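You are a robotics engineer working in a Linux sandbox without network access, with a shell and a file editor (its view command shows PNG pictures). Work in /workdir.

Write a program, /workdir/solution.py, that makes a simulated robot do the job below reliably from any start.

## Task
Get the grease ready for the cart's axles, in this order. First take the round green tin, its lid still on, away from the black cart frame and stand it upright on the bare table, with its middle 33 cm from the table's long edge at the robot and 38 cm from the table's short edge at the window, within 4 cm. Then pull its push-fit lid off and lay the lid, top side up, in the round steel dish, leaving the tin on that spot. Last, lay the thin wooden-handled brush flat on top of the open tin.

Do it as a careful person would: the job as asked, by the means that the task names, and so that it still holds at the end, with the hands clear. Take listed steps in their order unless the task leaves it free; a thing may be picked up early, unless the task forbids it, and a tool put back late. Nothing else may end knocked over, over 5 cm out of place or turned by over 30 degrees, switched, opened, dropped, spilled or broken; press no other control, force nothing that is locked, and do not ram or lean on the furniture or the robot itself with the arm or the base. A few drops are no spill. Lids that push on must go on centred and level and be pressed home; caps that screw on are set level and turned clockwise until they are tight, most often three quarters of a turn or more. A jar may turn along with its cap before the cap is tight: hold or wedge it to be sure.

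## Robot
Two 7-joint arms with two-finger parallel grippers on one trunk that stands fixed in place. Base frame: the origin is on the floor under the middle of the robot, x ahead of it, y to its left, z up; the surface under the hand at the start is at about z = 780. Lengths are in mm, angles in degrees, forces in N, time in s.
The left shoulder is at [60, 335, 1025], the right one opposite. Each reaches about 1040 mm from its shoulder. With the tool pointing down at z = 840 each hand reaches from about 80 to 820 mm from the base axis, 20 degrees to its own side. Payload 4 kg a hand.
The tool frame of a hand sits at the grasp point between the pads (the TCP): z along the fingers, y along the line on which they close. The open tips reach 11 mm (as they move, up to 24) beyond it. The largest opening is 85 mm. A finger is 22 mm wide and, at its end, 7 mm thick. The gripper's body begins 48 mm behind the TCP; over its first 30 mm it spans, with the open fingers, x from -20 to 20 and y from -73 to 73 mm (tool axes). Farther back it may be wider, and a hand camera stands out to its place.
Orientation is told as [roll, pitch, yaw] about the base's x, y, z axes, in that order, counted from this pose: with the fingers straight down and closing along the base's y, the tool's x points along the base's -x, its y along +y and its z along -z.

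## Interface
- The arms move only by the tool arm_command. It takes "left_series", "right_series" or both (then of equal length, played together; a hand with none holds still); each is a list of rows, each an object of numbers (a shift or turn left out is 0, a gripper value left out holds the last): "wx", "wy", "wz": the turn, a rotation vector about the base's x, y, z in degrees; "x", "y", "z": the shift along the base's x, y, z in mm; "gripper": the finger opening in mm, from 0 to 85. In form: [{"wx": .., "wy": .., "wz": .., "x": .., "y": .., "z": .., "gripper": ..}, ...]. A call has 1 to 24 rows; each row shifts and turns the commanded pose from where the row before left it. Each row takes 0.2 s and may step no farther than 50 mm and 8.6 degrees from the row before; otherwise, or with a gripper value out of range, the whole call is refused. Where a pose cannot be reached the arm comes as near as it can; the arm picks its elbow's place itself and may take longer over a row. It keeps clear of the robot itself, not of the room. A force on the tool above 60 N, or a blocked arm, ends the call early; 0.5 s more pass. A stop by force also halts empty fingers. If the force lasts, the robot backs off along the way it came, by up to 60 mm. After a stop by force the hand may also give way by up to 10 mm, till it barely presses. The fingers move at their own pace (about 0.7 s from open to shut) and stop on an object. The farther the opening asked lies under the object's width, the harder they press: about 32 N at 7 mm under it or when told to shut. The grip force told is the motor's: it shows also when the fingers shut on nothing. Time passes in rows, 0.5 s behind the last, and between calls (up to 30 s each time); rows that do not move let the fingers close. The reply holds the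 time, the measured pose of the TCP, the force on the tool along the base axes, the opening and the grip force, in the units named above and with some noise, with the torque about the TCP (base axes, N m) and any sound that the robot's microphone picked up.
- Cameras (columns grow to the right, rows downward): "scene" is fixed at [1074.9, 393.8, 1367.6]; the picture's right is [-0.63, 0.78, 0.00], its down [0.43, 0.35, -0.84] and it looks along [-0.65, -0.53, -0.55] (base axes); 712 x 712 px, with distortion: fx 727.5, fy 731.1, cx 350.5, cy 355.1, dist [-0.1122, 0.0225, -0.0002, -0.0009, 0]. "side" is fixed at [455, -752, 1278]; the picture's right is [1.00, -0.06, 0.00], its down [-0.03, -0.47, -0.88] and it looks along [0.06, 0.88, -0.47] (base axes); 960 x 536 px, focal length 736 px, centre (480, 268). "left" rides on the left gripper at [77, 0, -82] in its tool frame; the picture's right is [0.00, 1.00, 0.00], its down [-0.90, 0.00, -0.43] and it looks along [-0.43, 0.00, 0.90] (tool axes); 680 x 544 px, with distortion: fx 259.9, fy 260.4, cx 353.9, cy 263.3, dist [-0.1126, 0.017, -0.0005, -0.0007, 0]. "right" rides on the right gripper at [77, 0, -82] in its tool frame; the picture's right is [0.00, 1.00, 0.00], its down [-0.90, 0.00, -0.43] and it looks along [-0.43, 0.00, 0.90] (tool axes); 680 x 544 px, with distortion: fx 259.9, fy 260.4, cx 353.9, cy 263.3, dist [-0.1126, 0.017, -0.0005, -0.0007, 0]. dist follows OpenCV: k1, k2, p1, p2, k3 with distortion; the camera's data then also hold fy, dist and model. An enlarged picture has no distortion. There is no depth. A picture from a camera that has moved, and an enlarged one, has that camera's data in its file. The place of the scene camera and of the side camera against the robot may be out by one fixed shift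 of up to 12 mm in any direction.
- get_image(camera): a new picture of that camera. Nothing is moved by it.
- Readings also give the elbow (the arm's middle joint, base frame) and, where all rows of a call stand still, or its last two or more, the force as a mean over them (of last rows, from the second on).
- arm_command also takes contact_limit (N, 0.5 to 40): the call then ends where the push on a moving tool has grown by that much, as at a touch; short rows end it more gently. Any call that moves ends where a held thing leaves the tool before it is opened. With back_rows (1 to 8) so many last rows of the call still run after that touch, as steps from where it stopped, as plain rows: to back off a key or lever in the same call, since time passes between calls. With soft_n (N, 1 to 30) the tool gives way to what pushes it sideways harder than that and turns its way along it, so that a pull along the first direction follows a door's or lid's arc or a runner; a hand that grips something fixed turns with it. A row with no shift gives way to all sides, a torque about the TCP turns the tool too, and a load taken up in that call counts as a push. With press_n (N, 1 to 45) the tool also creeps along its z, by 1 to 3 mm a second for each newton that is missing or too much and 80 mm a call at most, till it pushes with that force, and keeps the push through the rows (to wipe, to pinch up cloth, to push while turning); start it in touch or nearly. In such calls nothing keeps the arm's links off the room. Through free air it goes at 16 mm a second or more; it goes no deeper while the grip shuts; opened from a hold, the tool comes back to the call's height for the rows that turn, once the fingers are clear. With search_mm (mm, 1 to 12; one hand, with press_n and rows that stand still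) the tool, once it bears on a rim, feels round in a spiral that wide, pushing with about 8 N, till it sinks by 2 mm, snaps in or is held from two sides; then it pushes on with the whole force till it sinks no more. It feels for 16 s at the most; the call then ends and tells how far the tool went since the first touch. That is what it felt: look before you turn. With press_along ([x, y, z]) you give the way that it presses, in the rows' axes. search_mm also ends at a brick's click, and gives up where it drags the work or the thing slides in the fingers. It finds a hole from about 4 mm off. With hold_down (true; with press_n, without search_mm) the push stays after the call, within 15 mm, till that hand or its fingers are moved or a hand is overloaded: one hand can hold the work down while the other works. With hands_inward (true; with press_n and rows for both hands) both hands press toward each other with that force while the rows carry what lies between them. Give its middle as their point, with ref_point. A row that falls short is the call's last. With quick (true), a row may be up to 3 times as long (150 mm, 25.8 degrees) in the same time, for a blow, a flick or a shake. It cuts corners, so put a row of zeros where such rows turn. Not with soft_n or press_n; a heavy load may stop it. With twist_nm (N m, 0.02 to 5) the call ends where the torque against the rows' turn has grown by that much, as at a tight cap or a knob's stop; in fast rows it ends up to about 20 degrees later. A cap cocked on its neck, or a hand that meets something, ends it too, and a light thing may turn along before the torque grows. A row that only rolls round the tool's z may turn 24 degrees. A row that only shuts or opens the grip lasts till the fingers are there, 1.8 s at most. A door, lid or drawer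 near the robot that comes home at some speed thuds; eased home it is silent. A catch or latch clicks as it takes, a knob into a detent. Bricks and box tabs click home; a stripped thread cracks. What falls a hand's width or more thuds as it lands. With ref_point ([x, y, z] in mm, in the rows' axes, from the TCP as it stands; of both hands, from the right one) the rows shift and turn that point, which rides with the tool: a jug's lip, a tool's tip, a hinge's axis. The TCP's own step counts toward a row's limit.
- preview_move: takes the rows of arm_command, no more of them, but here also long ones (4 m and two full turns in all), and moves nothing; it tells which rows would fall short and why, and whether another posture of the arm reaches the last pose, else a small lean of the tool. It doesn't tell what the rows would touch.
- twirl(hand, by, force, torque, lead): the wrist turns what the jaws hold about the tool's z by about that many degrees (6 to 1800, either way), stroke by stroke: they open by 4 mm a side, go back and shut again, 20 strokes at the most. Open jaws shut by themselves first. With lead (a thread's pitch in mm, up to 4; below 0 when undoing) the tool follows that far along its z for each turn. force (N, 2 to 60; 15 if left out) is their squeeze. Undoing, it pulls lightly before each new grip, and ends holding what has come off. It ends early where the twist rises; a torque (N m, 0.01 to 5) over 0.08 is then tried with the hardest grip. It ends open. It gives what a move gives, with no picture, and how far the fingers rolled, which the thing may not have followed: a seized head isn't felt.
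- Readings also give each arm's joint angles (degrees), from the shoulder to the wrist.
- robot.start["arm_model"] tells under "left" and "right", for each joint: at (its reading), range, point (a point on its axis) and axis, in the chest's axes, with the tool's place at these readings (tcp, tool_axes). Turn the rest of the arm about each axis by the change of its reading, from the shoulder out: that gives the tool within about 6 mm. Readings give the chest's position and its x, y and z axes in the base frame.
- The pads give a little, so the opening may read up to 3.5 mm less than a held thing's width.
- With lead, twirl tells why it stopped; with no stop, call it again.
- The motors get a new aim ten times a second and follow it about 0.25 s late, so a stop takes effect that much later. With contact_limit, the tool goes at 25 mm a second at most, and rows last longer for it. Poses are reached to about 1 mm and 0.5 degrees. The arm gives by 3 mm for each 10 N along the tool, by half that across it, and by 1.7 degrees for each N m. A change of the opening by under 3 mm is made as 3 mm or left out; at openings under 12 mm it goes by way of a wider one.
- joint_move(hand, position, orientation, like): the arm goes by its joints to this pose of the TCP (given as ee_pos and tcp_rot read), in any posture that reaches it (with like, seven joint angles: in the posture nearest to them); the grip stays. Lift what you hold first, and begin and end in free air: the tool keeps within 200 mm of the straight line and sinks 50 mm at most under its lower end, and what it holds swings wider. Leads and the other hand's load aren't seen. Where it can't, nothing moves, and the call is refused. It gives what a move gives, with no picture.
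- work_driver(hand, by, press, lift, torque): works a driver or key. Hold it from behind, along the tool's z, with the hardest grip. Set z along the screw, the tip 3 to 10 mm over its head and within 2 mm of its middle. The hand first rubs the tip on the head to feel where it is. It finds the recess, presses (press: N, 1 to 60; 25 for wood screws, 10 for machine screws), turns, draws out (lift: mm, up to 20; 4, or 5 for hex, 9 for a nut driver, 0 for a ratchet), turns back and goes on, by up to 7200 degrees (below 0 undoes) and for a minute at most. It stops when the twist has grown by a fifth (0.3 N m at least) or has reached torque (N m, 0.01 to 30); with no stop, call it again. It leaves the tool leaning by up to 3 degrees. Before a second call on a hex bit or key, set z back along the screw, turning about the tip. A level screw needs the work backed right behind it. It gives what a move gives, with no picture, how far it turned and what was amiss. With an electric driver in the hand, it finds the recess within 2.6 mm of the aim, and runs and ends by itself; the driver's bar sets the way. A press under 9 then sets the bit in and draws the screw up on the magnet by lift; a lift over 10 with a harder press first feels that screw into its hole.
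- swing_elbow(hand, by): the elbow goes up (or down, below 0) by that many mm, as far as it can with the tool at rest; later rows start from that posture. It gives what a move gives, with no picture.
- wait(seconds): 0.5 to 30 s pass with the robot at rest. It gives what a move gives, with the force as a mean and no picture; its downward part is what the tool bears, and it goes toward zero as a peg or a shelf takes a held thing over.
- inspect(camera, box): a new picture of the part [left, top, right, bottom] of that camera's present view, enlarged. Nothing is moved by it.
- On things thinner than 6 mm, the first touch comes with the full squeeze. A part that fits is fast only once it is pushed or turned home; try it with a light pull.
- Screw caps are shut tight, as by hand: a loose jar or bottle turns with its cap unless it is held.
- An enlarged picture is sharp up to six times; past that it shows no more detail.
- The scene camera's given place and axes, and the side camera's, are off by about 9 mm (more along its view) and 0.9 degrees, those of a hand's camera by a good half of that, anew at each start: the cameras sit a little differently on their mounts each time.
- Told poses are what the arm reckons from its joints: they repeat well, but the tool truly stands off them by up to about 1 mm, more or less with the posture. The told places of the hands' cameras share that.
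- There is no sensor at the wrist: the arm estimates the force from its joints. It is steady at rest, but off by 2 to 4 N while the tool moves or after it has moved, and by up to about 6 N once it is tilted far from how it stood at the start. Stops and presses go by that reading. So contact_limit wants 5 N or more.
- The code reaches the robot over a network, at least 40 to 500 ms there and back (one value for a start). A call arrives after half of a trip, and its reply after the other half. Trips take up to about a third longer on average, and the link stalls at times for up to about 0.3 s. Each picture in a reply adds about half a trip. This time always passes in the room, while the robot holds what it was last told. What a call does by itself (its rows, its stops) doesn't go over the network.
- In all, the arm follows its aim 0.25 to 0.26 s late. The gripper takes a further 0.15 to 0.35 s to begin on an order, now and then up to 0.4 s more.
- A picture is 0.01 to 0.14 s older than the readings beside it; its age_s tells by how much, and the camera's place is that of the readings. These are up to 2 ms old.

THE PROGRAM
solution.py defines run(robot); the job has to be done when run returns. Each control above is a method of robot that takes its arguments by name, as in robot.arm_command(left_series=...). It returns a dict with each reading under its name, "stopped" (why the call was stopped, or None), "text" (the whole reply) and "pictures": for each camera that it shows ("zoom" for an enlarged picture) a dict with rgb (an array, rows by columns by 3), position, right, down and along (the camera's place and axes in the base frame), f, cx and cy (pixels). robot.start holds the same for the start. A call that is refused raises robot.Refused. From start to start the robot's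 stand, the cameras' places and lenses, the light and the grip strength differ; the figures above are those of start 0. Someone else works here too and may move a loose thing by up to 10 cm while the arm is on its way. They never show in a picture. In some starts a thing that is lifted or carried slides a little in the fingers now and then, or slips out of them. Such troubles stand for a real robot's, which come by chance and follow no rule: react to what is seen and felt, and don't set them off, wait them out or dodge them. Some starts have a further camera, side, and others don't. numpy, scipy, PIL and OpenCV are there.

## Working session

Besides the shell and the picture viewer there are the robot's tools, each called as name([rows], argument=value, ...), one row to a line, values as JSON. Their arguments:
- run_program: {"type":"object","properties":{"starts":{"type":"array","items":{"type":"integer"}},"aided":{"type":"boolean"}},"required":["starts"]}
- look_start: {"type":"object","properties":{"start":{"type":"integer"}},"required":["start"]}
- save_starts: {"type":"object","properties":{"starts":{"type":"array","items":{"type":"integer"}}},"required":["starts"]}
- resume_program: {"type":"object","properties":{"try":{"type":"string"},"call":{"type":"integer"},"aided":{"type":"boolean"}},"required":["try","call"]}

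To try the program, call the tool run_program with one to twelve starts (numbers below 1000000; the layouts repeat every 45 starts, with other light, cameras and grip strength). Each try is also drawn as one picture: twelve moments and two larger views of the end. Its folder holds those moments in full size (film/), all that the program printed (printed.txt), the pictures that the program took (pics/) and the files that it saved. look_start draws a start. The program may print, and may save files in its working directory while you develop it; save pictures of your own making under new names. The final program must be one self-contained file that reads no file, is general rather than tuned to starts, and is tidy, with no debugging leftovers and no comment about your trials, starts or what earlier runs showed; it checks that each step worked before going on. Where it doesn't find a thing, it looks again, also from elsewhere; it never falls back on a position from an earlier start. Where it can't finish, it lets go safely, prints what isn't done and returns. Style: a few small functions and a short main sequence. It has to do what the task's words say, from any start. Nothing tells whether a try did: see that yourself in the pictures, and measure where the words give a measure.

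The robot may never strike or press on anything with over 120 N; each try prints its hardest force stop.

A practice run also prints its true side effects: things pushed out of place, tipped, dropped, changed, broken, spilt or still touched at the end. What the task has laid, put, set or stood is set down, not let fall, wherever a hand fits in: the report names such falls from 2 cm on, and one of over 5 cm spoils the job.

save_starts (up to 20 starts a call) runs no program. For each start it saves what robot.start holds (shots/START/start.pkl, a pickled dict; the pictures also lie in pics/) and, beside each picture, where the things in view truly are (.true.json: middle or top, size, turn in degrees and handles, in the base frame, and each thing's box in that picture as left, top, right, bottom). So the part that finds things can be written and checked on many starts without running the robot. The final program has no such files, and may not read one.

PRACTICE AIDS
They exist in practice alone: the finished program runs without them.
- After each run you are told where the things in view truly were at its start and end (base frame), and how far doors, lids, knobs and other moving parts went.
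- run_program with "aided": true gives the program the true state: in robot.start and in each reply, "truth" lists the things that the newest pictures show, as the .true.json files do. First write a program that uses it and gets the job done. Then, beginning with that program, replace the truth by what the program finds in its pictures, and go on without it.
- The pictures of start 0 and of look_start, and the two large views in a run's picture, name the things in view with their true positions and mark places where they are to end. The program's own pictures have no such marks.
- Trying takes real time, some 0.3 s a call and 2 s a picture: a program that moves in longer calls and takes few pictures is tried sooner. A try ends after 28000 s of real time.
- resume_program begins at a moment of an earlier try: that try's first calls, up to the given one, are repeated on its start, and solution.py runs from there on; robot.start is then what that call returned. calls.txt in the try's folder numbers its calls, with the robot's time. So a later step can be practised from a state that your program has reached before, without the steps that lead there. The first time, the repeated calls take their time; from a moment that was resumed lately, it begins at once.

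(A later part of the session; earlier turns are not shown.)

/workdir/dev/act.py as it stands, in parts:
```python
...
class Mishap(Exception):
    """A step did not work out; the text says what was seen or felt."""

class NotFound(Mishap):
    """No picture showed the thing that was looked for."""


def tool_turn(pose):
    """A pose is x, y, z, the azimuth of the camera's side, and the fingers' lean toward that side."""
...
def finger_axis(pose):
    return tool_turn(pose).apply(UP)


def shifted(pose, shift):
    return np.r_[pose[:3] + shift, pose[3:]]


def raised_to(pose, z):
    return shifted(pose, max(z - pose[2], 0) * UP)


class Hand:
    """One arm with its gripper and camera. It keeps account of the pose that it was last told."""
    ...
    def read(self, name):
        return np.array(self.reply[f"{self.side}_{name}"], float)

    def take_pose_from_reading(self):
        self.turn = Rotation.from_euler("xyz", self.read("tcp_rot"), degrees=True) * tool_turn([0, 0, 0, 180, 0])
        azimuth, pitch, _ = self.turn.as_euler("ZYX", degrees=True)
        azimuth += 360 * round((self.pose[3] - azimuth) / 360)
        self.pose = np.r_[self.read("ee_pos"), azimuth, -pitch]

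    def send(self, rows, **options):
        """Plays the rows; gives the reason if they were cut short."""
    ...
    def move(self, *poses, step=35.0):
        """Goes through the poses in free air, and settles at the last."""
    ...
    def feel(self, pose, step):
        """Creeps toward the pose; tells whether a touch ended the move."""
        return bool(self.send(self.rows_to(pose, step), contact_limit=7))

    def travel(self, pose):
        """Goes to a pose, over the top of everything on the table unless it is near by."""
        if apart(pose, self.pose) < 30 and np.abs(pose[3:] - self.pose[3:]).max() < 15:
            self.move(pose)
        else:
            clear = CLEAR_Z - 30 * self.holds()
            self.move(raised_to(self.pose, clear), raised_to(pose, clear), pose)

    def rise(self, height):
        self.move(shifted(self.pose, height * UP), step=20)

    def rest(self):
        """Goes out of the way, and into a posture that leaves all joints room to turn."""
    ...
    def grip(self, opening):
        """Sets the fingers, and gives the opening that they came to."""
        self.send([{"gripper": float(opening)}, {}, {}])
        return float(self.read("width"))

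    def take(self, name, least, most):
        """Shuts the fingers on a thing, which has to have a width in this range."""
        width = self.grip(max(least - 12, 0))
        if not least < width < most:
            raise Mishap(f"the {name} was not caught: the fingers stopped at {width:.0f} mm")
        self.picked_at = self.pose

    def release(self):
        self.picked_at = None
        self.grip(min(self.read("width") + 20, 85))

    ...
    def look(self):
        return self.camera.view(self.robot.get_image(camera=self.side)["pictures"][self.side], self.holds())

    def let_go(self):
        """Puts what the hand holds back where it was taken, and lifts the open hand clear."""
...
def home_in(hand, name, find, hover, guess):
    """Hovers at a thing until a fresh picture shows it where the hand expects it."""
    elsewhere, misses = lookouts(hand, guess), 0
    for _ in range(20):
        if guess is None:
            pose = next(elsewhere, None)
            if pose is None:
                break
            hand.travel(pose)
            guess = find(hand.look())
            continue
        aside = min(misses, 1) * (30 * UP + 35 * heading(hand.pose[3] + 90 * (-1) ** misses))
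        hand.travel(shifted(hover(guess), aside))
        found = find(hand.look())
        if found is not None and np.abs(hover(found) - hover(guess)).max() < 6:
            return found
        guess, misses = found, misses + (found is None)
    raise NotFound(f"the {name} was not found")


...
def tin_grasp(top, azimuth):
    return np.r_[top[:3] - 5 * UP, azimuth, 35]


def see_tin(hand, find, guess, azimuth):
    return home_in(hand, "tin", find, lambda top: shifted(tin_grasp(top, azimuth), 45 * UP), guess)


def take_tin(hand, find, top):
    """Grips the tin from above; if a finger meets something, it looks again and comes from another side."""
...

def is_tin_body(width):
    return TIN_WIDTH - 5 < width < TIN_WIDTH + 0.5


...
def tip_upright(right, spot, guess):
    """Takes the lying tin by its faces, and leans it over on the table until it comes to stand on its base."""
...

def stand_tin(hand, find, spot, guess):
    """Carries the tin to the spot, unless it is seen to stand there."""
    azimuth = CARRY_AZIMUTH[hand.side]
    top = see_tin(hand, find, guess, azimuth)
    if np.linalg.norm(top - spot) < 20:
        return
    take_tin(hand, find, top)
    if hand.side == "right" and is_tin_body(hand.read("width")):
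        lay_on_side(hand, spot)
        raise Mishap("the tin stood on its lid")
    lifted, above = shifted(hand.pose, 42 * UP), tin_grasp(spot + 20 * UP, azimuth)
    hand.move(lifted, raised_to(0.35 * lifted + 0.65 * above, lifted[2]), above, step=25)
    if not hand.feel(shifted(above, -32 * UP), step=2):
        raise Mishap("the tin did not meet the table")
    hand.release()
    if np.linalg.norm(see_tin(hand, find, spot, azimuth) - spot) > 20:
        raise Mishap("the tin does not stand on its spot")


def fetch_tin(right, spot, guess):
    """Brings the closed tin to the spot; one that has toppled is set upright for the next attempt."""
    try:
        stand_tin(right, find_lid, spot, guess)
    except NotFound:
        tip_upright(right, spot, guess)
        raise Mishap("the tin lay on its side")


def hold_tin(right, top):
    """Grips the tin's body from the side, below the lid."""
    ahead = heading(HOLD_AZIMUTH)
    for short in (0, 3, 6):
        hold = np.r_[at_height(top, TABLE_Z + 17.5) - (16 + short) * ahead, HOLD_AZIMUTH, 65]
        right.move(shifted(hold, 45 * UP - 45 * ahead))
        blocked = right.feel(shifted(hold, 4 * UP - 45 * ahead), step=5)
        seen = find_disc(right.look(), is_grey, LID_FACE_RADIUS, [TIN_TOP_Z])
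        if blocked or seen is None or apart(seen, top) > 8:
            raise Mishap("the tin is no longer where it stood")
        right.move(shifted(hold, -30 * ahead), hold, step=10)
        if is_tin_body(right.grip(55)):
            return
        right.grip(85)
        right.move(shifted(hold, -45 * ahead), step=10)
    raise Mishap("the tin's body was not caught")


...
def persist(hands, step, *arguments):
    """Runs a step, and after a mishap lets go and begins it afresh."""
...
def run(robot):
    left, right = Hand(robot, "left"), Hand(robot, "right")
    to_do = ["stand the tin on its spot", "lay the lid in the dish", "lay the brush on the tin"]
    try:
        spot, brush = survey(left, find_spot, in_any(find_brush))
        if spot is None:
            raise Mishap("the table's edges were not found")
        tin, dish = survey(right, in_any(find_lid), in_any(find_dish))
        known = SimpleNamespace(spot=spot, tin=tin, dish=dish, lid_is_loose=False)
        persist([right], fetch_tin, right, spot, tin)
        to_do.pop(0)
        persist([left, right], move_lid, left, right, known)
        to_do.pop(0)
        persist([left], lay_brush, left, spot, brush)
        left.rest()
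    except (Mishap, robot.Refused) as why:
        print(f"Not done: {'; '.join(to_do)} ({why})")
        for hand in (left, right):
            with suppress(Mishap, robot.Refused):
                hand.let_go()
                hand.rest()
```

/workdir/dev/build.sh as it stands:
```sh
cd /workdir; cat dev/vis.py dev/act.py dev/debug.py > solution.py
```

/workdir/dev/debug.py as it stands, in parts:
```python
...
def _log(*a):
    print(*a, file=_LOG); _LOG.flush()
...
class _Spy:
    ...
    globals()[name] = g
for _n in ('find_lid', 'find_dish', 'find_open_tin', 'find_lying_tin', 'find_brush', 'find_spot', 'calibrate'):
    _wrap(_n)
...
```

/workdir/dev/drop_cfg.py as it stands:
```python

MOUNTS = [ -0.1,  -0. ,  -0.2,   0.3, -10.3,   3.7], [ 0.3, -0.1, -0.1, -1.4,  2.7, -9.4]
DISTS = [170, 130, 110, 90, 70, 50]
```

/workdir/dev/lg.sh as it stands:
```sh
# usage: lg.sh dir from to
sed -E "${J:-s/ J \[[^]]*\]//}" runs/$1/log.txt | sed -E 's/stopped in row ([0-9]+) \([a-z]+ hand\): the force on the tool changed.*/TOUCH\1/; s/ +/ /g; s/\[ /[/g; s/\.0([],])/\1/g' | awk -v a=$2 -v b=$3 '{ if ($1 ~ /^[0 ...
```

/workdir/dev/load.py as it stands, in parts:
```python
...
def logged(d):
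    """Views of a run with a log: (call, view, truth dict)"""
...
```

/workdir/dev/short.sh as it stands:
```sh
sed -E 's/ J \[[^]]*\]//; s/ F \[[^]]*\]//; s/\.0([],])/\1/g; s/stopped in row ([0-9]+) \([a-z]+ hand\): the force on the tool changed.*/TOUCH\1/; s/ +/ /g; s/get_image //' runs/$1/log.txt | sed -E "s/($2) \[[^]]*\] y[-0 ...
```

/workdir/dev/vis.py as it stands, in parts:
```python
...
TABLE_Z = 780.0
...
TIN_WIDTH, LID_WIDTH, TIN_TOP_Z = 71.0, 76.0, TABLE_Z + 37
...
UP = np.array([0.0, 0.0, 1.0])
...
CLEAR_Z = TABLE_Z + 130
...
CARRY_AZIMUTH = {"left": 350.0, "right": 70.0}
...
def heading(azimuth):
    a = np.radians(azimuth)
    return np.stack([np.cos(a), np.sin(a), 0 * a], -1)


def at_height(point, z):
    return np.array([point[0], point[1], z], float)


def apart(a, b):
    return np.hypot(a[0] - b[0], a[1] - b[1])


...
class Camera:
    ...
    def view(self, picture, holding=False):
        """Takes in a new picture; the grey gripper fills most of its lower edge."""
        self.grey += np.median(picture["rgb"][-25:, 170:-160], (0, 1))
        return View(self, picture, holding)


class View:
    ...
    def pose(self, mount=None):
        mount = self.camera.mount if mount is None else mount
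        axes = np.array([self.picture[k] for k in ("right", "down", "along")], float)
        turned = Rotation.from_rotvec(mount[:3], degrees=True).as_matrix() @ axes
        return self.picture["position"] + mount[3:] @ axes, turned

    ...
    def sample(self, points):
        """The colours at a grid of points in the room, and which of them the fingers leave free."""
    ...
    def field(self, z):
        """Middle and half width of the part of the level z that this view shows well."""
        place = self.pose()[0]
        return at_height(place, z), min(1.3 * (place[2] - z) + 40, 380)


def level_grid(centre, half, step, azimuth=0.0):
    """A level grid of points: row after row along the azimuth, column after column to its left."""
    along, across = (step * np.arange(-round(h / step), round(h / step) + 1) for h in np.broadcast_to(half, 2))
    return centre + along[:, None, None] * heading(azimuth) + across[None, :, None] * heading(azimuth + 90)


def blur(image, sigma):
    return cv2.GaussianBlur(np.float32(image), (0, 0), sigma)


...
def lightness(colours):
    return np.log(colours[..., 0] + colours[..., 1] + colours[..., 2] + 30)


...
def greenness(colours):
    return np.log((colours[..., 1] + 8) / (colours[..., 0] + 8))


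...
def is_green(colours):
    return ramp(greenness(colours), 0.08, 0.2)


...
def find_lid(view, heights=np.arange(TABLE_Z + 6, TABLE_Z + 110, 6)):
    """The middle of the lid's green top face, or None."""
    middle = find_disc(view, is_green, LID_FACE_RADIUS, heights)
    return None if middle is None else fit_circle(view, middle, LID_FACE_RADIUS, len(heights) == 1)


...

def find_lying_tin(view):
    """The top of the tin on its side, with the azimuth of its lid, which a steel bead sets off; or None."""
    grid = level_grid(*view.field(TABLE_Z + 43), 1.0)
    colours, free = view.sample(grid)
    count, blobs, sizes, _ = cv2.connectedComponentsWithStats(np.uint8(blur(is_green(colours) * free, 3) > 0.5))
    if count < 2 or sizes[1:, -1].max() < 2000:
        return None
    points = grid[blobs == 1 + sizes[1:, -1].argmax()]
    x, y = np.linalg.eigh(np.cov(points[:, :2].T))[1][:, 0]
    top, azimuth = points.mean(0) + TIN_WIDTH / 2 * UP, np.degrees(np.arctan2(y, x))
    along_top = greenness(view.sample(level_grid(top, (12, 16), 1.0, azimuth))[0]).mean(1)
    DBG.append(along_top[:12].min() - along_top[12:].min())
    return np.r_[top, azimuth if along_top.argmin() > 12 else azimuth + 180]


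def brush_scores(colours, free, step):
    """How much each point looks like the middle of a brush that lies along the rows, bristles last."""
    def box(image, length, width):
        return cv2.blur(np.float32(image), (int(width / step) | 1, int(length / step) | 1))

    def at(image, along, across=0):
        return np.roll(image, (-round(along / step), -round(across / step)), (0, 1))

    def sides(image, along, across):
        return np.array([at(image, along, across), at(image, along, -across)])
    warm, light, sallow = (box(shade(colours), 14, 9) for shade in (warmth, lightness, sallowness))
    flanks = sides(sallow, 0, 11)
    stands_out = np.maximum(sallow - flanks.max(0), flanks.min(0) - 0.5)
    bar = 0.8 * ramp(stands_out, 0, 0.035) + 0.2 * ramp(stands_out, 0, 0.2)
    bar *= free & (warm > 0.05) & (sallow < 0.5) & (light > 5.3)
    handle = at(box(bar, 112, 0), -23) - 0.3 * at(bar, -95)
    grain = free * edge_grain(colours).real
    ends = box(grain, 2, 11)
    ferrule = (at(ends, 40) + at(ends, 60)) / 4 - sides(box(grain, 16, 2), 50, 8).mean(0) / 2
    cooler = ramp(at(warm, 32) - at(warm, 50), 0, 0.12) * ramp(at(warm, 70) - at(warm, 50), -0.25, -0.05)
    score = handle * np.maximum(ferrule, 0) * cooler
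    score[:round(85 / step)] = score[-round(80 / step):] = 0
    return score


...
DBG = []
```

```bash
cd /workdir && sh dev/short.sh 021_start27 'brush|dish' | awk '!/find_lid None/' | awk '{k=$3 $4 $5 $6; if (k!=p || $2!="right") print; p=k}' | cut -c1-110; sh dev/lg.sh 021_start27 31 41 120 | grep -v find_; sh dev/lg.sh 021_start27 76 80 130
```

```text
0 DROP 170
9 right tin [570, 4, 824] y19 t87 tin lid [569, 19, 825] y19 t87
 find_lying_tin None [] 0.0s
27 right tin [570, 4, 824] y19 t87 tin lid [569, 19, 825] y19 t87
 find_lying_tin None [] 0.1s
29 right tin [570, 4, 824] y19 t87 tin lid [569, 19, 825] y19 t87 
 find_lying_tin None [] 0.1s
31 right tin [570, 4, 824] y19 t87 tin lid [569, 19, 825] y19 t87
 find_lying_tin [572.3 18.3 858.5 113.8] ['-0.28'] 0.1s
33 right tin [570, 4, 824] y19 t87 tin lid [569, 19, 825] y19 t87 
 find_lying_tin [569.8 0.2 858.5 101.2] ['-0.36'] 0.1s
35 right tin [570, 4, 824] y19 t87 tin lid [569, 19, 825] y19 t87 
 find_lying_tin [573.9 3.8 858.5 106.5] ['-0.35'] 0.0s
38 t116 R 9 feel [573.8 3.7 849.5] [ 0. -0.1 -163.4] w 62.0 0.0
43 t135 R 24 feel [545.7 143.5 837.4] [-47.3 0. 135.2] w 37.2 40.4 TOUCH18
52 right tin [543, 143, 798] y33 t0 tin lid [543, 143, 813] y33 t0
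 find_lid [541.8 144.3 815. ] ['0.97'] 0.9s
66 right tin [543, 143, 798] y33 t0 tin lid [543, 143, 813] y33 t0 
 find_lid [542.7 143.2 816.6] ['0.87'] 0.6s
68 t186 R 10 feel [542.9 143.3 812.1] [ 0. 35.1 -109.7] w 85.2 0.0
71 t194 R 17 feel [660.9 240.2 811.8] [ 0. 35.1 -109.7] w 74.8 40.5 TOUCH15
74 right tin [661, 240, 798] y32 t0 tin lid [661, 240, 813] y32 t0 
 find_lid [661.2 240.7 815.6] ['0.99'] 0.5s
76 right tin [661, 240, 798] y32 t0 tin lid [661, 240, 813] y32 t0 
 find_lid [661. 240.7 815.6] ['0.99'] 0.5s
78 t203 R 10 feel [660.8 240.8 810.6] [ -0.1 35. -110.2] w 85.2 0.0
0 DROP 130
80 t207 R 14 [649. 200.7 900.1] [ 0. 35.1 -110.2] w 54.4 0.0 stopped in row 5 (right hand): the held thing lef
31 get_image right tin [570, 4, 824] y19 t87 brush [770, -19, 792] y90 t0 dish [440, -30, 809] y90 t0 tin lid [569, 19, 
32 t107 R 14 [594.7 45.1 928.1] [0.2 35.1 -109.7] F [0.6 0.6 0.4] w 85.2 0.1
33 get_image right tin [570, 4, 824] y19 t87 brush [770, -19, 792] y90 t0 tin lid [569, 19, 825] y19 t87 dish [440, -30,
34 t109 R 5 [602.9 -11.9 928.6] [0.2 35.1 -109.7] F [0.5 -0.8 -1. ] w 85.2 0.1
35 get_image right tin [570, 4, 824] y19 t87 brush [770, -19, 792] y90 t0 tin lid [569, 19, 825] y19 t87 dish [440, -30,
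36 t112 R 13 [574. 3.8 894.9] [0. -0.1 -163.4] F [-1.7 3.2 -1.3] w 85.2 0.1
37 t114 R 3 [573.9 3.8 894.9] [0. -0.1 -163.4] F [-1.7 3.4 -1.3] w 62.0 0.1
38 t116 R 9 feel [573.8 3.7 849.5] [0. -0.1 -163.4] F [-0.9 1.6 1.2] w 62.0 0.0
39 t118 R 2 [573.7 3.7 854.4] [0. -0.1 -163.4] F [-0.1 0.7 -2.3] w 62.0 0.0
40 t124 R 3 [573.8 4. 854.9] [-0.2 -0.1 -163.4] F [-0.2 2.6 -0.2] w 37.2 40.2
41 t128 R 17 [544.8 143.7 869.2] [0.3 0.1 135.2] F [-1.1 2.8 -1.5] w 37.2 40.2
76 get_image right tin [661, 240, 798] y32 t0 brush [770, -19, 792] y90 t0 tin lid [661, 240, 813] y32 t0 dish [440, -30, 809] y90
 find_lid [661. 240.7 815.6] ['0.99'] 0.5s
77 t201 R 2 [661.5 240.4 855.6] [-0.1 35. -110.2] F [-3.3 -1. 0.9] w 85.2 0.1
78 t203 R 10 feel [660.8 240.8 810.6] [-0.1 35. -110.2] F [-2.3 0. 1.3] w 85.2 0.0
79 t205 R 3 [660.7 240.7 810.9] [-0.1 35. -110.2] F [-3. -1. 2.] w 75.2 40.6
80 t207 R 14 [649. 200.7 900.1] [0. 35.1 -110.2] F [-0.3 -1.3 0.7] w 54.4 0.0 stopped in row 5 (right hand): the held thing left t
```

```bash
cd /workdir && python - <<'EOF'
s=open('dev/act.py').read()
old=s[s.index('def fetch_tin'):s.index('def hold_tin')]
new='''def fetch_tin(right, known):
    """Brings the closed tin to the spot; one that has toppled is set upright for the next attempt."""
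    try:
        stand_tin(right, find_lid, known.spot, known.tin)
    except NotFound:
        tip_upright(right, known.spot, known.tin)
        raise Mishap("the tin lay on its side")
    finally:
        known.tin = at_height(right.pose, CLEAR_Z - 40)


'''
s=s.replace(old,new).replace("persist([right], fetch_tin, right, spot, tin)","persist([right], fetch_tin, right, known)")
open('dev/act.py','w').write(s)
EOF
cat > dev/drop_tin.py <<'EOF'


def _drops(robot):
    left, right = Hand(robot, "left"), Hand(robot, "right")
    right.pose[3] = (right.pose[3] + 90) % 360 - 90
    left.camera.mount[:], right.camera.mount[:] = MOUNTS
    spot = np.array([660, 240, 817.]); top = np.array([523, -189, 863.2])
    known = SimpleNamespace(spot=spot, tin=np.array([600, 180, 870.]))
    right.rest()
    for s in DISTS:
        _log('0 DROP', s)
        if s:
            with suppress(Mishap):
                take_tin(right, find_lid, see_tin(right, find_lid, spot, 70))
                a = tin_grasp(top + 42 * UP, 70); way = (spot - top) * (1, 1, 0); way /= np.linalg.norm(way)
                right.move(raised_to(right.pose, 900), shifted(a, s * way))
            known.tin = at_height(right.pose + 50 * np.r_[way, 0, 0], 870)
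            right.release(); right.let_go(); right.rest()
        persist([right], fetch_tin, right, known)
        print('ok', s)
def run(robot):
    try: _drops(_Spy(robot))
    except (Mishap, ValueError) as e: print('FAILED', e)
EOF
sed -i 's/DISTS = .*/DISTS = [0, 130, 110, 90, 70, 50]/' dev/drop_cfg.py
cat dev/vis.py dev/act.py dev/debug.py dev/drop_cfg.py dev/drop_tin.py > solution.py; tail -2 runs/020_start27/calls.txt
```

```text
63 124.6 s arm_command
64 124.8 s get_image
```

resume_program(try="020_start27", call=63, aided=true)

```text
start 27: the program ran to its end; ended at 958 s after 442 calls; force stops 0; side effects: none; picture: runs/022_start27/film.png
truly, at the start (base frame, mm): grease tin middle [523.0, -189.0, 844.0], turned 90.0 degrees; assembly table right end top [660.0, 240.0, 780.0], turned 90.0 degrees; grease brush middle [770.0, -19.0, 792.0], turned 90.0 degrees; grease tin lid middle [523.0, -189.0, 859.0], turned 90.0 degrees; lock nut middle [562.0, -118.0, 849.0], turned 90.0 degrees; steel parts dish middle [440.0, -30.0, 809.0], turned 90.0 degrees; wheel fitting sheet middle [465.0, 235.0, 780.0], its own corners [[583.0, 101.0, 780.0], [563.0, 384.0, 780.0], [347.0, 369.0, 780.0], [367.0, 86.0, 780.0]], 100% lying open; lock nut middle [383.0, -442.0, 849.0], turned 90.0 degrees; instruction leaflet middle [616.0, -368.0, 797.0], its own corners [[681.0, -534.0, 790.0], [757.0, -261.0, 788.0], [551.0, -202.0, 806.0], [475.0, -476.0, 801.0]], 100% lying open; rear axle assembly middle [668.0, -371.0, 798.0], turned 80.0 degrees
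truly, at the end (base frame, mm): grease tin middle [649.0, 233.0, 798.0], turned -65.0 degrees; assembly table right end top [660.0, 240.0, 780.0], turned 90.0 degrees; grease brush middle [770.0, -19.0, 792.0], turned 90.0 degrees; grease tin lid middle [649.0, 233.0, 813.0], turned -65.0 degrees; wheel fitting sheet middle [462.0, 228.0, 780.0], its own corners [[591.0, 105.0, 780.0], [547.0, 385.0, 780.0], [333.0, 351.0, 780.0], [378.0, 71.0, 780.0]], 100% lying open; rubber mallet middle [950.0, 345.0, 809.0], turned -177.0 degrees; left rear strut middle [874.0, 219.0, 785.0], turned 123.0 degrees; tow handle middle [812.0, 500.0, 793.0], turned 90.0 degrees; right rear strut middle [894.0, 134.0, 785.0], turned -122.0 degrees; steel parts dish middle [438.0, -29.0, 809.0], turned 91.0 degrees; lock nut middle [563.0, -118.0, 849.0], turned 90.0 degrees
truly, parts that move: tie bar turns from 0 (shut) to 30 (open) degrees: 0 at the start, 0 to 0 on the way, 0 at the end
ok 0
Trying again: the tin was not found
Trying again: the tin was not found
Trying again: the tin was not found
Trying again: the tin lay on its side
ok 130
Trying again: the tin lay on its side
ok 110
Trying again: the tin lay on its side
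ok 90
Trying again: the tin lay on its side
Trying again: the right arm stopped in row 8 (right hand): the held thing left the tool; the commanded pose is now the measured one
ok 70
ok 50
```

```bash
cd /workdir && sh dev/short.sh 022_start27 'brush|dish' | awk '!/None/' | awk '{ if ($2=="right") {k=$4 $5 $6; if (k!=p) print; p=k} else if ($1 !~ /^find_l/) print }' | sed -E 's/ right tin//; s/\[ /[/g' | cut -c1-88
```

```text
0 DROP 0
4 [601, 186, 799] y-39 t180 tin lid [601, 186, 785] y-39 t180 
8 t146 R 10 feel [601.2 185.9 804.1] [0. 35.1 -109.8] w 85.2 0.1
11 t154 R 16 feel [660.8 240.3 804.1] [0. 35.1 -109.8] w 73.6 40.6 TOUCH16
14 [661, 241, 799] y-39 t180 tin lid [661, 241, 785] y-39 t180 
0 DROP 130
22 t167 R 9 feel [661.1 240.4 803.5] [0. 35.1 -109.9] w 85.2 0.0
32 [525, -65, 825] y-131 t83 tin lid [538, -72, 826] y-131 t83 
200 t474 R 9 feel [523.8 -72. 850.2] [0.3 -0.3 -120.8] w 62.4 0.0
205 t493 R 24 feel [545.6 143.8 836.2] [48.2 0.2 -45.3] w 37.2 40.5 TOUCH21
214 [549, 156, 798] y-105 t0 tin lid [549, 156, 813] y-105 t0 
218 t518 R 10 feel [549.1 156.1 812.1] [0.2 35.1 -110.2] w 85.2 0.1
221 t526 R 17 feel [660.7 240.2 811.9] [0.2 35.2 -110.2] w 75.2 40.2 TOUCH15
224 [660, 240, 798] y-105 t0 tin lid [660, 240, 813] y-105 t0 
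0 DROP 110
228 t535 R 10 feel [660.3 240.8 810.2] [-0.3 35. -110.1] w 85.2 0.0
238 [519, -83, 824] y-123 t87 tin lid [507, -75, 825] y-123 t87 
271 t608 R 9 feel [522.5 -83.6 850.3] [0. -0.1 -118.8] w 62.0 0.0
276 t628 R 24 feel [545.8 144. 836.7] [-48.4 0. 134.8] w 37.2 40.5 TOUCH21
285 [556, 152, 798] y148 t0 tin lid [556, 152, 813] y148 t0 
289 t654 R 9 feel [555.5 151. 811.2] [0.3 34.9 -109.6] w 85.2 0.2
292 t662 R 16 feel [660.9 239.9 810.6] [0.3 34.9 -109.6] w 74.0 40.8 TOUCH15
295 [661, 240, 798] y148 t0 tin lid [661, 240, 813] y148 t0 
0 DROP 90
299 t671 R 10 feel [660.6 240.5 809.9] [0. 34.8 -110.2] w 85.2 0.1
309 [515, -86, 824] y-142 t87 tin lid [504, -76, 825] y-142 t87 
330 t729 R 9 feel [517.4 -86.3 850.5] [0. -0.1 -133.1] w 62.4 0.0
335 t748 R 24 feel [545.4 144. 837.3] [-47.7 0.2 135. ] w 37.2 41.4 TOUCH21
344 [557, 156, 798] y64 t0 tin lid [557, 156, 813] y64 t0 
348 t774 R 10 feel [556.9 156. 810.9] [0. 34.9 -109.8] w 85.2 0.2
351 t782 R 16 feel [660.4 240.5 811.4] [0.3 35.3 -110. ] w 75.2 40.7 TOUCH16
354 [660, 240, 798] y64 t0 tin lid [660, 240, 813] y64 t0 
0 DROP 70
358 t792 R 10 feel [660.5 239.9 810.5] [-0.2 34.6 -109.8] w 84.8 0.0
368 [504, -107, 824] y44 t87 tin lid [493, -97, 825] y44 t87 
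389 t848 R 10 feel [505.8 -107.9 849.9] [0. -0.4 -133.7] w 62.4 0.0
394 t868 R 24 feel [545.9 143. 836.6] [-47.7 -0.2 135.3] w 37.2 40.9 TOUCH20
403 [545, 146, 798] y-65 t0 tin lid [545, 146, 813] y-65 t0 
407 t893 R 10 feel [545.5 145.5 810.8] [-0.1 34.7 -110. ] w 85.2 0.0
409 t897 R 10 [640.1 223.7 842.2] [-0.3 34.6 -110. ] w 54.4 0.0 stopped in row 8 (right 
416 [600, 207, 798] y-67 t0 tin lid [600, 207, 813] y-67 t0 
420 t920 R 10 feel [600.4 207.2 811.4] [-0.1 35. -110. ] w 85.2 0.0
423 t927 R 16 feel [660.6 240.6 811.5] [0.1 35.1 -110. ] w 73.6 41.1 TOUCH16
426 [660, 240, 798] y-67 t0 tin lid [660, 240, 813] y-67 t0 
0 DROP 50
430 t936 R 9 feel [660.4 240.7 810.6] [0.1 35.1 -110. ] w 85.2 0.0
432 t940 R 16 [634.1 159.2 901.3] [0. 35.1 -110. ] w 54.4 0.1 stopped in row 6 (right ha
440 [649, 233, 798] y-65 t0 tin lid [649, 233, 813] y-65 t0 
```

```bash
cd /workdir && export OMP_NUM_THREADS=1 OPENBLAS_NUM_THREADS=1 && sh dev/lg.sh 022_start27 48 84 90 | awk '/get_image/{next} /find_/{print p, $0; next} {p=$1" "$5" "$6" "$7}' | cut -c1-100; python - <<'EOF'
import sys; sys.path.insert(0,'dev')
from load import *
R={n:v for n,v,T in logged('runs/022_start27')}
ns=[n for n in R if 52<n<84][:14:2][:5]+[6]
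print(ns)
ims=[R[n].rgb[100:460,130:570,::-1].astype(np.uint8) for n in ns]
cv2.imwrite('/tmp/c.png',cv2.resize(np.vstack([np.hstack(ims[:3]),np.hstack(ims[3:])]),None,fx=0.75,fy=0.75,interpolation=cv2.INTER_AREA))
EOF
```

```text
  find_lying_tin None [] 0.0s
49 [560.9 -64.8 959.7]  find_lying_tin None [] 0.1s
51 [560.2 -0.1 1010.5]  find_lying_tin None [] 0.1s
53 [639.7 -160.4 999.8]  find_lying_tin None [] 0.1s
55 [559.7 -240.6 1019.7]  find_lying_tin None [] 0.1s
57 [479.9 -260.9 1060.3]  find_lying_tin None [] 0.1s
59 [469.9 -330.5 1009.2]  find_lying_tin [515.6 -61.3 858.5 162.4] ['0.07'] 0.1s
61 [546.6 -79. 928.4]  find_lying_tin None [] 0.1s
63 [659.1 -400.1 1010.4]  find_lying_tin [529.6 -50.2 858.5 333.1] ['-0.00'] 0.1s
65 [518.2 -17.1 928.5]  find_lying_tin [521.7 -75.1 858.5 342.9] ['-0.04'] 0.1s
67 [488.5 -63.2 928.6]  find_lying_tin None [] 0.0s
74 [488.1 -63.4 909.3]  find_lid None ['0.41'] 0.7s
76 [471.5 -109.6 959.1]  find_lid None ['0.37'] 0.8s
78 [560.6 -0.1 1010.  find_lid None ['0.32'] 0.9s
80 [640. -160.6 1000.1]  find_lid None ['0.00'] 0.9s
82 [560.3 -239.4 1020.1]  find_lid None ['0.21'] 0.9s
[54, 58, 62, 66, 75, 6]
```

View /tmp/c.png

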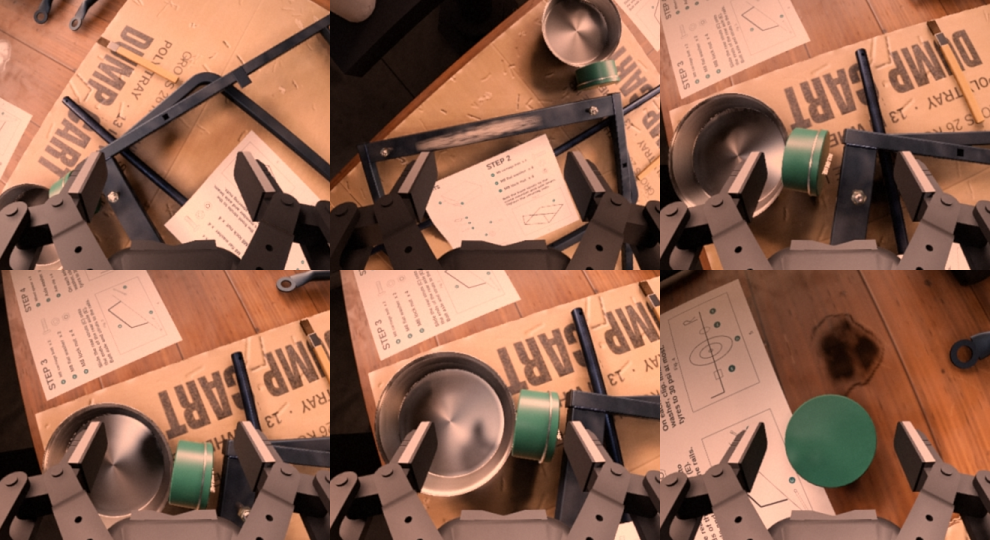

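```bash
cd /workdir && export OMP_NUM_THREADS=1 OPENBLAS_NUM_THREADS=1 && python - <<'EOF'
s=open('dev/vis.py').read()
old=s[s.index('def find_lying_tin'):s.index('def brush_scores')]
new='''def has_lettering(view, middle):
    """Tells the lid's face from the tin's plain base."""
    green = greenness(view.sample(level_grid(middle, 20, 1.0))[0])
    DBG.append((blur(green, 6) - blur(green, 1.2)).max())
    return (blur(green, 6) - blur(green, 1.2)).max() > 0.06


def find_green(view):
    """The top of the tin however it lies, or None; with the azimuth in which it looks narrowest."""
    grid = level_grid(*view.field(TABLE_Z + 43), 1.0)
    colours, free = view.sample(grid)
    green = np.uint8(blur(is_green(colours) * free, 2) > 0.5)
    count, blobs, sizes, _ = cv2.connectedComponentsWithStats(cv2.morphologyEx(green, cv2.MORPH_CLOSE, np.ones((35, 35))))
    if count < 2 or sizes[1:, -1].max() < 1800:
        return None
    points = grid[blobs == 1 + sizes[1:, -1].argmax()]
    x, y = np.linalg.eigh(np.cov(points[:, :2].T))[1][:, 0]
    return np.r_[points.mean(0) + TIN_WIDTH / 2 * UP, np.degrees(np.arctan2(y, x))]


def lid_side(view, tin):
    """The azimuth of the lid of a tin that lies on its side: a steel bead runs round it near that end."""
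    def bead(azimuth):
        grid = level_grid(tin[:3] + 8 * heading(azimuth), (7, 28), 1.0, azimuth)
        grid[..., 2] -= np.arange(-28, 29) ** 2 / 60
        green = greenness(view.sample(grid)[0]).mean(1)
        return (np.minimum(green[:-6], green[6:]) - green[3:-3]).max()
    DBG.extend([max(map(bead, tin[3] + k + np.arange(-16, 17, 4))) for k in (0, 180)])
    return max(tin[3] + np.r_[-16:17:4, 164:197:4], key=bead)


'''
s=s.replace(old,new)
open('dev/vis.py','w').write(s)
EOF
cat > dev/t_ly.py <<'EOF'
import sys; sys.path.insert(0,'dev')
from load import *
exec(open('dev/drop_cfg.py').read())
np.set_printoptions(precision=1,suppress=True,linewidth=200)
miss=0;seen=0;L=[];B=[]
for d in sorted(glob.glob('runs/02[0-9]*')):
    for n,v,T in logged(d):
        if v.cam!='right' or 'tin' not in T or 'tin lid' not in T or v.holding: continue
        if not v.camera.mount.any(): v.camera.mount[:]=MOUNTS[1]
        nrm=(T['tin lid']-T['tin'])[:3]/14.5; c=v.pose()[0]
        if nrm[2]<-0.8 and apart(c,T['tin'])<60:
            p=find_lid(v); DBG.clear(); has_lettering(v,p); B.append(DBG[0])
        if abs(nrm[2])>0.3: continue
        vis_=v.sample(T['tin'][:3]+36*heading(np.arange(0,360,10.))[None])[1].mean()
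        if vis_<0.8: continue
        t=find_green(v); seen+=1
        if t is None: miss+=1; continue
        if apart(c,T['tin'])<32 and c[2]<1040:
            DBG.clear(); a=lid_side(v,t); true=np.degrees(np.arctan2(nrm[1],nrm[0]))
            print(d[5:8],n,(t[:2]-T['tin'][:2]),'az err %.0f'%((a-true+180)%360-180),np.sort(DBG)*100)
print('seen',seen,'missed',miss,'base',np.array(B)*100)
for d in sorted(glob.glob('runs/01[1347]*')):
    for n,v,T in logged(d):
        c=v.pose()[0]
        if v.cam=='right' and 'tin lid' in T and not v.holding and apart(c,T['tin lid'])<45 and 100<c[2]-T['tin lid'][2]<220:
            DBG.clear(); has_lettering(v,T['tin lid'][:3]+4*UP); L.append(DBG[0])
print(len(L),np.sort(L)[:10]*100)
EOF
timeout 500 python dev/t_ly.py
```

```text
022 327 [2.1 0.5] az err 3 [ 0.2 31.1]
022 386 [ 1.6 -0.7] az err -2 [ 0.5 32. ]
seen 85 missed 3 base [3.3 3.8 3.8 3.9 3.8 4.6]
77 [4.2 4.3 4.3 4.5 5.2 6.2 6.4 6.7 6.7 6.7]
```

```bash
cd /workdir && export OMP_NUM_THREADS=1 OPENBLAS_NUM_THREADS=1 && cat > dev/t_let.py <<'EOF'
import sys; sys.path.insert(0,'dev')
from load import *
exec(open('dev/drop_cfg.py').read())
np.set_printoptions(precision=1,suppress=True,linewidth=200)
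S=[]
for d in sorted(glob.glob('runs/01[1347]*')+glob.glob('runs/02[0-9]*')):
    for n,v,T in logged(d):
        if not v.camera.mount.any() and d>'runs/02': v.camera.mount[:]=MOUNTS[1]
        c=v.pose()[0]
        if v.cam=='right' and 'tin lid' in T and 'tin' in T and apart(c,T['tin lid'])<45 and 100<c[2]-T['tin lid'][2]<230:
            nz=(T['tin lid']-T['tin'])[2]/14.5
            if abs(nz)<0.8: continue
            col=v.sample(level_grid(T['tin'][:3]+19*UP,30,1.0))[0]
            f=[]
            for sh in (-greenness(col),lightness(col),np.log(col[...,0]+8)):
                e=(blur(sh,1.0)-blur(sh,4))[10:-10,10:-10]; f+=[e.max(),np.sort(e.ravel())[-60:].mean()]
            S.append((nz>0,np.array(f)*100,col))
for up in (True,False): print(up,sum(s[0]==up for s in S)); print(np.percentile([s[1] for s in S if s[0]==up],[0,5,50,100],axis=0))
ims=[s[2] for s in sorted([s for s in S if s[0]],key=lambda s:s[1][5])[:12]]+[s[2] for s in S if not s[0]][:2]
cv2.imwrite('/tmp/c.png',cv2.resize(np.uint8(np.clip(np.vstack([np.hstack(ims[:7]),np.hstack(ims[7:14])]),0,255))[...,::-1],None,fx=2,fy=2))
EOF
timeout 500 python dev/t_let.py; sed -i 's/apart(c,T\[.tin.\])<32 and c\[2\]<1040/apart(c,T["tin"])<45 and c[2]<1070/; s/ or v.holding: continue/: continue/; /^for d in sorted(glob.glob(.runs\/01/,$d' dev/t_ly.py; sed -i 's/        if not v.camera.mount.any()/        v.holding=False\n        if not v.camera.mount.any()/' dev/t_ly.py; timeout 300 python dev/t_ly.py | cut -c1-60 | paste - - 
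```

```text
True 97
[[ 4.2  1.9  3.6  1.9  6.8  3. ]
 [ 6.2  3.   5.5  2.8  9.7  5. ]
 [13.7  7.7 11.6  5.8 21.2 11.5]
 [39.8 17.4 46.1 27.7 50.5 24.4]]
False 5
[[ 3.1  2.2  4.3  2.9  6.3  4.5]
 [ 3.1  2.3  5.3  3.1  6.7  4.6]
 [ 3.2  2.6  9.8  4.1  8.5  5.2]
 [ 3.9  3.  10.7  4.8  9.8  6.6]]
020 24 [-0.1 -1.2] az err -1 [ 0.3 39.8]	022 62 [-4.6  4. ] az err 3 [-0.4 19.2]
022 105 [-4.6  3.8] az err 3 [-0.1 19.2]	022 148 [-4.5  4. ] az err 3 [-0.1 19.8]
022 191 [-4.8  3.6] az err 3 [-0.3 20.5]	022 266 [4.  1.3] az err 1 [ 0.3 30.7]
022 327 [2.1 0.5] az err 3 [ 0.2 31.1]	022 386 [ 1.6 -0.7] az err -2 [ 0.5 32. ]
seen 85 missed 3 base [3.3 3.8 3.8 3.9 3.8 4.6]	
```

View /tmp/c.png

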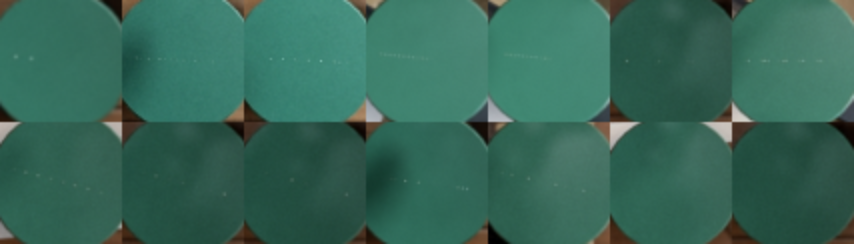

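```bash
cd /workdir && export OMP_NUM_THREADS=1 OPENBLAS_NUM_THREADS=1 && python - <<'EOF'
s=open('dev/vis.py').read()
s=s.replace(s[s.index('def has_lettering'):s.index('def find_green')],'')
s=s.replace('''    green = np.uint8(blur(is_green(colours) * free, 2) > 0.5)
    count, blobs, sizes, _ = cv2.connectedComponentsWithStats(cv2.morphologyEx(green, cv2.MORPH_CLOSE, np.ones((35, 35))))
''','''    green = cv2.morphologyEx(np.uint8(blur(is_green(colours) * free, 2) > 0.5), cv2.MORPH_CLOSE, np.ones((35, 35)))
    count, blobs, sizes, _ = cv2.connectedComponentsWithStats(green)
''')
s=s.replace("    DBG.extend([max(map(bead, tin[3] + k + np.arange(-16, 17, 4))) for k in (0, 180)])\n","")
open('dev/vis.py','w').write(s)

s=open('dev/act.py').read()
s=s.replace('''class NotFound(Mishap):
    """No picture showed the thing that was looked for."""


''','').replace('raise NotFound(','raise Mishap(')
old=s[s.index('def is_tin_body'):s.index('def hold_tin')]
new='''def stand_tin(hand, find, spot, guess):
    """Carries the tin to the spot, unless it is seen to stand there."""
    azimuth = CARRY_AZIMUTH[hand.side]
    top = see_tin(hand, find, guess, azimuth)
    if np.linalg.norm(top - spot) < 20:
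        return
    take_tin(hand, find, top)
    lifted, above = shifted(hand.pose, 42 * UP), tin_grasp(spot + 20 * UP, azimuth)
    hand.move(lifted, raised_to(0.35 * lifted + 0.65 * above, lifted[2]), above, step=25)
    if not hand.feel(shifted(above, -32 * UP), step=2):
        raise Mishap("the tin did not meet the table")
    hand.release()
    if np.linalg.norm(see_tin(hand, find, spot, azimuth) - spot) > 20:
        raise Mishap("the tin does not stand on its spot")


def is_tin_body(width):
    return TIN_WIDTH - 5 < width < TIN_WIDTH + 0.5


def lay_on_side(right, place):
    """Turns the tin, which the hand holds upside down, and lays it on its side."""
    above = np.r_[at_height(place, TABLE_Z + 62), 170, -45]
    right.move(raised_to(right.pose, CLEAR_Z), raised_to(above, CLEAR_Z), above, step=25)
    right.feel(shifted(above, -35 * UP), step=2)
    right.release()
    right.move(shifted(right.pose, -60 * finger_axis(above)), step=15)


def tip_upright(right, tin, place):
    """Takes the lying tin by its faces, and leans it over on the table until it comes to stand on its base."""
    lid = lid_side(right.look(), tin)
    grasp = np.r_[tin[:3] - 8 * UP, (lid + 110) % 180 - 20, 0]
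    right.travel(shifted(grasp, 45 * UP))
    right.grip(62)
    right.feel(grasp, step=5)
    right.rise(4)
    right.take("tin", 30, 45)
    above = np.r_[at_height(place, TABLE_Z + 90), 45 + (grasp[3] - lid + 180) % 360 - 180, 0]
    right.move(raised_to(grasp, CLEAR_Z + 25), raised_to(above, CLEAR_Z + 25), above, step=25)
    right.send([{"wx": 5.6, "wy": -5.6}] * 6)
    right.send([{"z": -2.0}] * 24, contact_limit=7)
    right.grip(85)
    right.send([{"x": -5.0, "y": -5.0, "z": 7.0}] * 8)
    right.take_pose_from_reading()
    right.let_go()
    right.rest()


def set_upright(right, spot, guess):
    """Turns the tin lid up, however it lies, and tells where it then stands. Its lid is wider than its base."""
    azimuth, place = CARRY_AZIMUTH["right"], spot - 150 * heading(40)
    tin = see_tin(right, find_green, guess, azimuth)
    top = find_lid(right.look())
    if top is not None:
        take_tin(right, find_lid, top + 9 * UP)
        if not is_tin_body(right.read("width")):
            right.release()
            return top
        lay_on_side(right, place)
        tin = see_tin(right, find_green, place + 50 * UP, azimuth)
    tip_upright(right, tin, place)
    return place + 10 * UP


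def fetch_tin(right, known):
    """Brings the closed tin to the spot; after a mishap it may lie anywhere near the hand, any side up."""
    try:
        guess = set_upright(right, known.spot, known.tin) if known.tin_may_lie else known.tin
        stand_tin(right, find_lid, known.spot, guess)
    except Mishap:
        known.tin, known.tin_may_lie = at_height(right.pose, CLEAR_Z - 40), True
        raise


'''
s=s.replace(old,new).replace("dish=dish, lid_is_loose=False)","dish=dish, tin_may_lie=False, lid_is_loose=False)")
open('dev/act.py','w').write(s)
s=open('dev/debug.py').read()
s=s.replace("'find_lying_tin',","'find_green', 'lid_side',")
open('dev/debug.py','w').write(s)
s=open('dev/drop_tin.py').read()
s=s.replace("tin=np.array([600, 180, 870.]))","tin=np.array([600, 180, 870.]), tin_may_lie=True)")
open('dev/drop_tin.py','w').write(s)
EOF
sed -i 's/DISTS = .*/DISTS = [0, 130, 60, 200, 150]/' dev/drop_cfg.py
cat dev/vis.py dev/act.py dev/debug.py dev/drop_cfg.py dev/drop_tin.py > solution.py; python -m pyflakes solution.py 2>&1 | head -5
```

```text
python3.13: No module named pyflakes
```

resume_program(try="020_start27", call=63, aided=true)

```text
start 27: the program ran to its end; ended at 554 s after 226 calls; force stops 0; side effects: none; picture: runs/023_start27/film.png
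truly, at the start (base frame, mm): grease tin middle [523.0, -189.0, 844.0], turned 90.0 degrees; assembly table right end top [660.0, 240.0, 780.0], turned 90.0 degrees; grease brush middle [770.0, -19.0, 792.0], turned 90.0 degrees; grease tin lid middle [523.0, -189.0, 859.0], turned 90.0 degrees; lock nut middle [562.0, -118.0, 849.0], turned 90.0 degrees; steel parts dish middle [440.0, -30.0, 809.0], turned 90.0 degrees; wheel fitting sheet middle [465.0, 235.0, 780.0], its own corners [[583.0, 101.0, 780.0], [563.0, 384.0, 780.0], [347.0, 369.0, 780.0], [367.0, 86.0, 780.0]], 100% lying open; lock nut middle [383.0, -442.0, 849.0], turned 90.0 degrees; instruction leaflet middle [616.0, -368.0, 797.0], its own corners [[681.0, -534.0, 790.0], [757.0, -261.0, 788.0], [551.0, -202.0, 806.0], [475.0, -476.0, 801.0]], 100% lying open; rear axle assembly middle [668.0, -371.0, 798.0], turned 80.0 degrees
truly, at the end (base frame, mm): grease tin middle [661.0, 241.0, 798.0], turned -177.0 degrees; assembly table right end top [660.0, 240.0, 780.0], turned 90.0 degrees; grease brush middle [770.0, -19.0, 792.0], turned 90.0 degrees; grease tin lid middle [661.0, 241.0, 813.0], turned -177.0 degrees; wheel fitting sheet middle [465.0, 235.0, 780.0], its own corners [[584.0, 102.0, 780.0], [561.0, 385.0, 780.0], [345.0, 368.0, 780.0], [368.0, 85.0, 780.0]], 100% lying open; rubber mallet middle [950.0, 345.0, 809.0], turned -177.0 degrees; left rear strut middle [874.0, 219.0, 785.0], turned 123.0 degrees; tow handle middle [812.0, 500.0, 793.0], turned 90.0 degrees; right rear strut middle [894.0, 134.0, 785.0], turned -122.0 degrees; steel parts dish middle [439.0, -30.0, 809.0], turned 89.0 degrees; lock nut middle [563.0, -118.0, 849.0], turned 90.0 degrees
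Trying again: the tin was not caught: the fingers stopped at 18 mm
ok 0
ok 130
ok 60
ok 200
ok 150
```

```bash
cd /workdir && sh dev/short.sh 023_start27 'brush|dish' | awk '!/None/' | awk '{ if ($2=="right") {k=$4 $5 $6; if (k!=p) print; p=k} else if ($1 !~ /^find_/ && ($1 < 60 || /DROP/)) print }' | sed -E 's/ right tin//; s/\[ /[/g; s/tin lid.*//' | cut -c1-88; sh dev/lg.sh 023_start27 11 30 110 | grep -v get_image
```

```text
0 DROP 0
4 [601, 186, 799] y-39 t180 
9 t146 R 9 feel [601.6 185.6 810.5] [0.3 34.9 -109.3] w 85.2 0.1
13 t158 R 24 feel [556.3 151.3 826.1] [-0.4 -29.7 -29. ] w 69.2 40.9
14 t159 R 11 feel [554. 150.4 825.6] [0.1 -33.1 -25.3] w 69.2 40.6 TOUCH4
18 [494, 170, 798] y109 t0 
26 t178 R 10 feel [492.9 169.2 849.5] [0.5 0.3 -131.3] w 62.4 0.1
40 t202 R 9 feel [493.3 169.9 819.7] [0.2 35.3 -110.2] w 85.2 0.0
44 [493, 170, 798] y109 t0 
46 t211 R 10 feel [493. 169.8 811.3] [0.2 35.3 -110.2] w 85.2 0.2
49 t220 R 16 feel [660.3 240.9 811. ] [0.3 35.6 -110.1] w 74.4 40.7 TOUCH14
52 [660, 241, 798] y110 t0 
0 DROP 130
56 t228 R 9 feel [660.2 241.4 811. ] [0.1 34.7 -109.7] w 85.2 0.0
66 [536, -55, 824] y97 t87 
88 [547, 151, 798] y-14 t0 
98 [660, 241, 798] y-14 t0 
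0 DROP 60
112 [489, -110, 824] y18 t87 
135 [554, 151, 798] y-120 t0 
145 [660, 241, 798] y-120 t0 
0 DROP 200
159 [583, -2, 806] y-129 t0 
168 [583, -1, 806] y-128 t0 
180 [661, 240, 798] y-94 t0 
0 DROP 150
194 [557, -7, 824] y-95 t87 
216 [556, 164, 798] y-177 t0 
226 [661, 241, 798] y-177 t0 
11 t151 R 24 [577.9 168.5 909.5] [0.5 3.6 -70.2] F [-1.4 0.9 -2.1] w 70.0 40.5
12 t152 R 3 [577.8 167.4 863.3] [0.5 3.6 -70.2] F [1.6 2.4 -2.8] w 70.0 40.6
13 t158 R 24 feel [556.3 151.3 826.1] [-0.4 -29.7 -29. ] F [-0.9 2.6 -0.9] w 69.2 40.9
14 t159 R 11 feel [554. 150.4 825.6] [0.1 -33.1 -25.3] F [-2.1 2.4 1.7] w 69.2 40.6 TOUCH4
15 t161 R 3 [554. 151. 825.7] [0.4 -32.9 -25.4] F [-1.5 2. 0.8] w 85.2 0.1
16 t163 R 6 [511.8 159.1 867.7] [0.4 -32.9 -25.4] F [-0.5 1.8 1. ] w 85.2 0.0
17 t167 R 20 [546.1 143.8 907.3] [0.5 35.2 -109.9] F [-0.8 -0.5 1.5] w 85.2 0.0
 find_green [507.2 170.3 858.5 -171.6] [] 0.0s
19 t169 R 5 [507.1 170.7 899. ] [0.5 35.2 -109.9] F [-1.5 -1.2 0.4] w 85.2 0.1
 find_green [493.6 169.1 858.5 139. ] [] 0.0s
21 t171 R 2 [493.8 169.3 898.8] [0.6 35.2 -109.9] F [0.4 -1. -1.3] w 85.2 0.1
 find_green [493.3 169.1 858.5 138.7] [] 0.0s
 lid_side 318.65919571131747 [] 0.0s
24 t174 R 9 [493.2 169.5 895.7] [0.5 0.3 -131.3] F [-2.3 1.7 -0.9] w 85.2 0.1
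25 t175 R 3 [493.2 169.4 895.4] [0.5 0.3 -131.3] F [-2.1 1.6 -1. ] w 62.4 0.0
26 t178 R 10 feel [492.9 169.2 849.5] [0.5 0.3 -131.3] F [0.2 2.5 0.4] w 62.4 0.1
27 t179 R 2 [492.8 169.3 854.3] [0.5 0.3 -131.3] F [0.3 2.9 -1.2] w 62.4 0.1
28 t181 R 3 [492.7 169.3 853.9] [0.5 0.3 -131.3] F [0.2 3. -1.3] w 18.0 0.1
29 t182 R 2 [492.7 169.3 854. ] [0.5 0.3 -131.3] F [0.3 3.1 -1.2] w 18.0 0.0
30 t184 R 3 [492.7 169.3 854. ] [0.5 0.3 -131.3] F [0.2 3. -1.1] w 38.0 0.0
```

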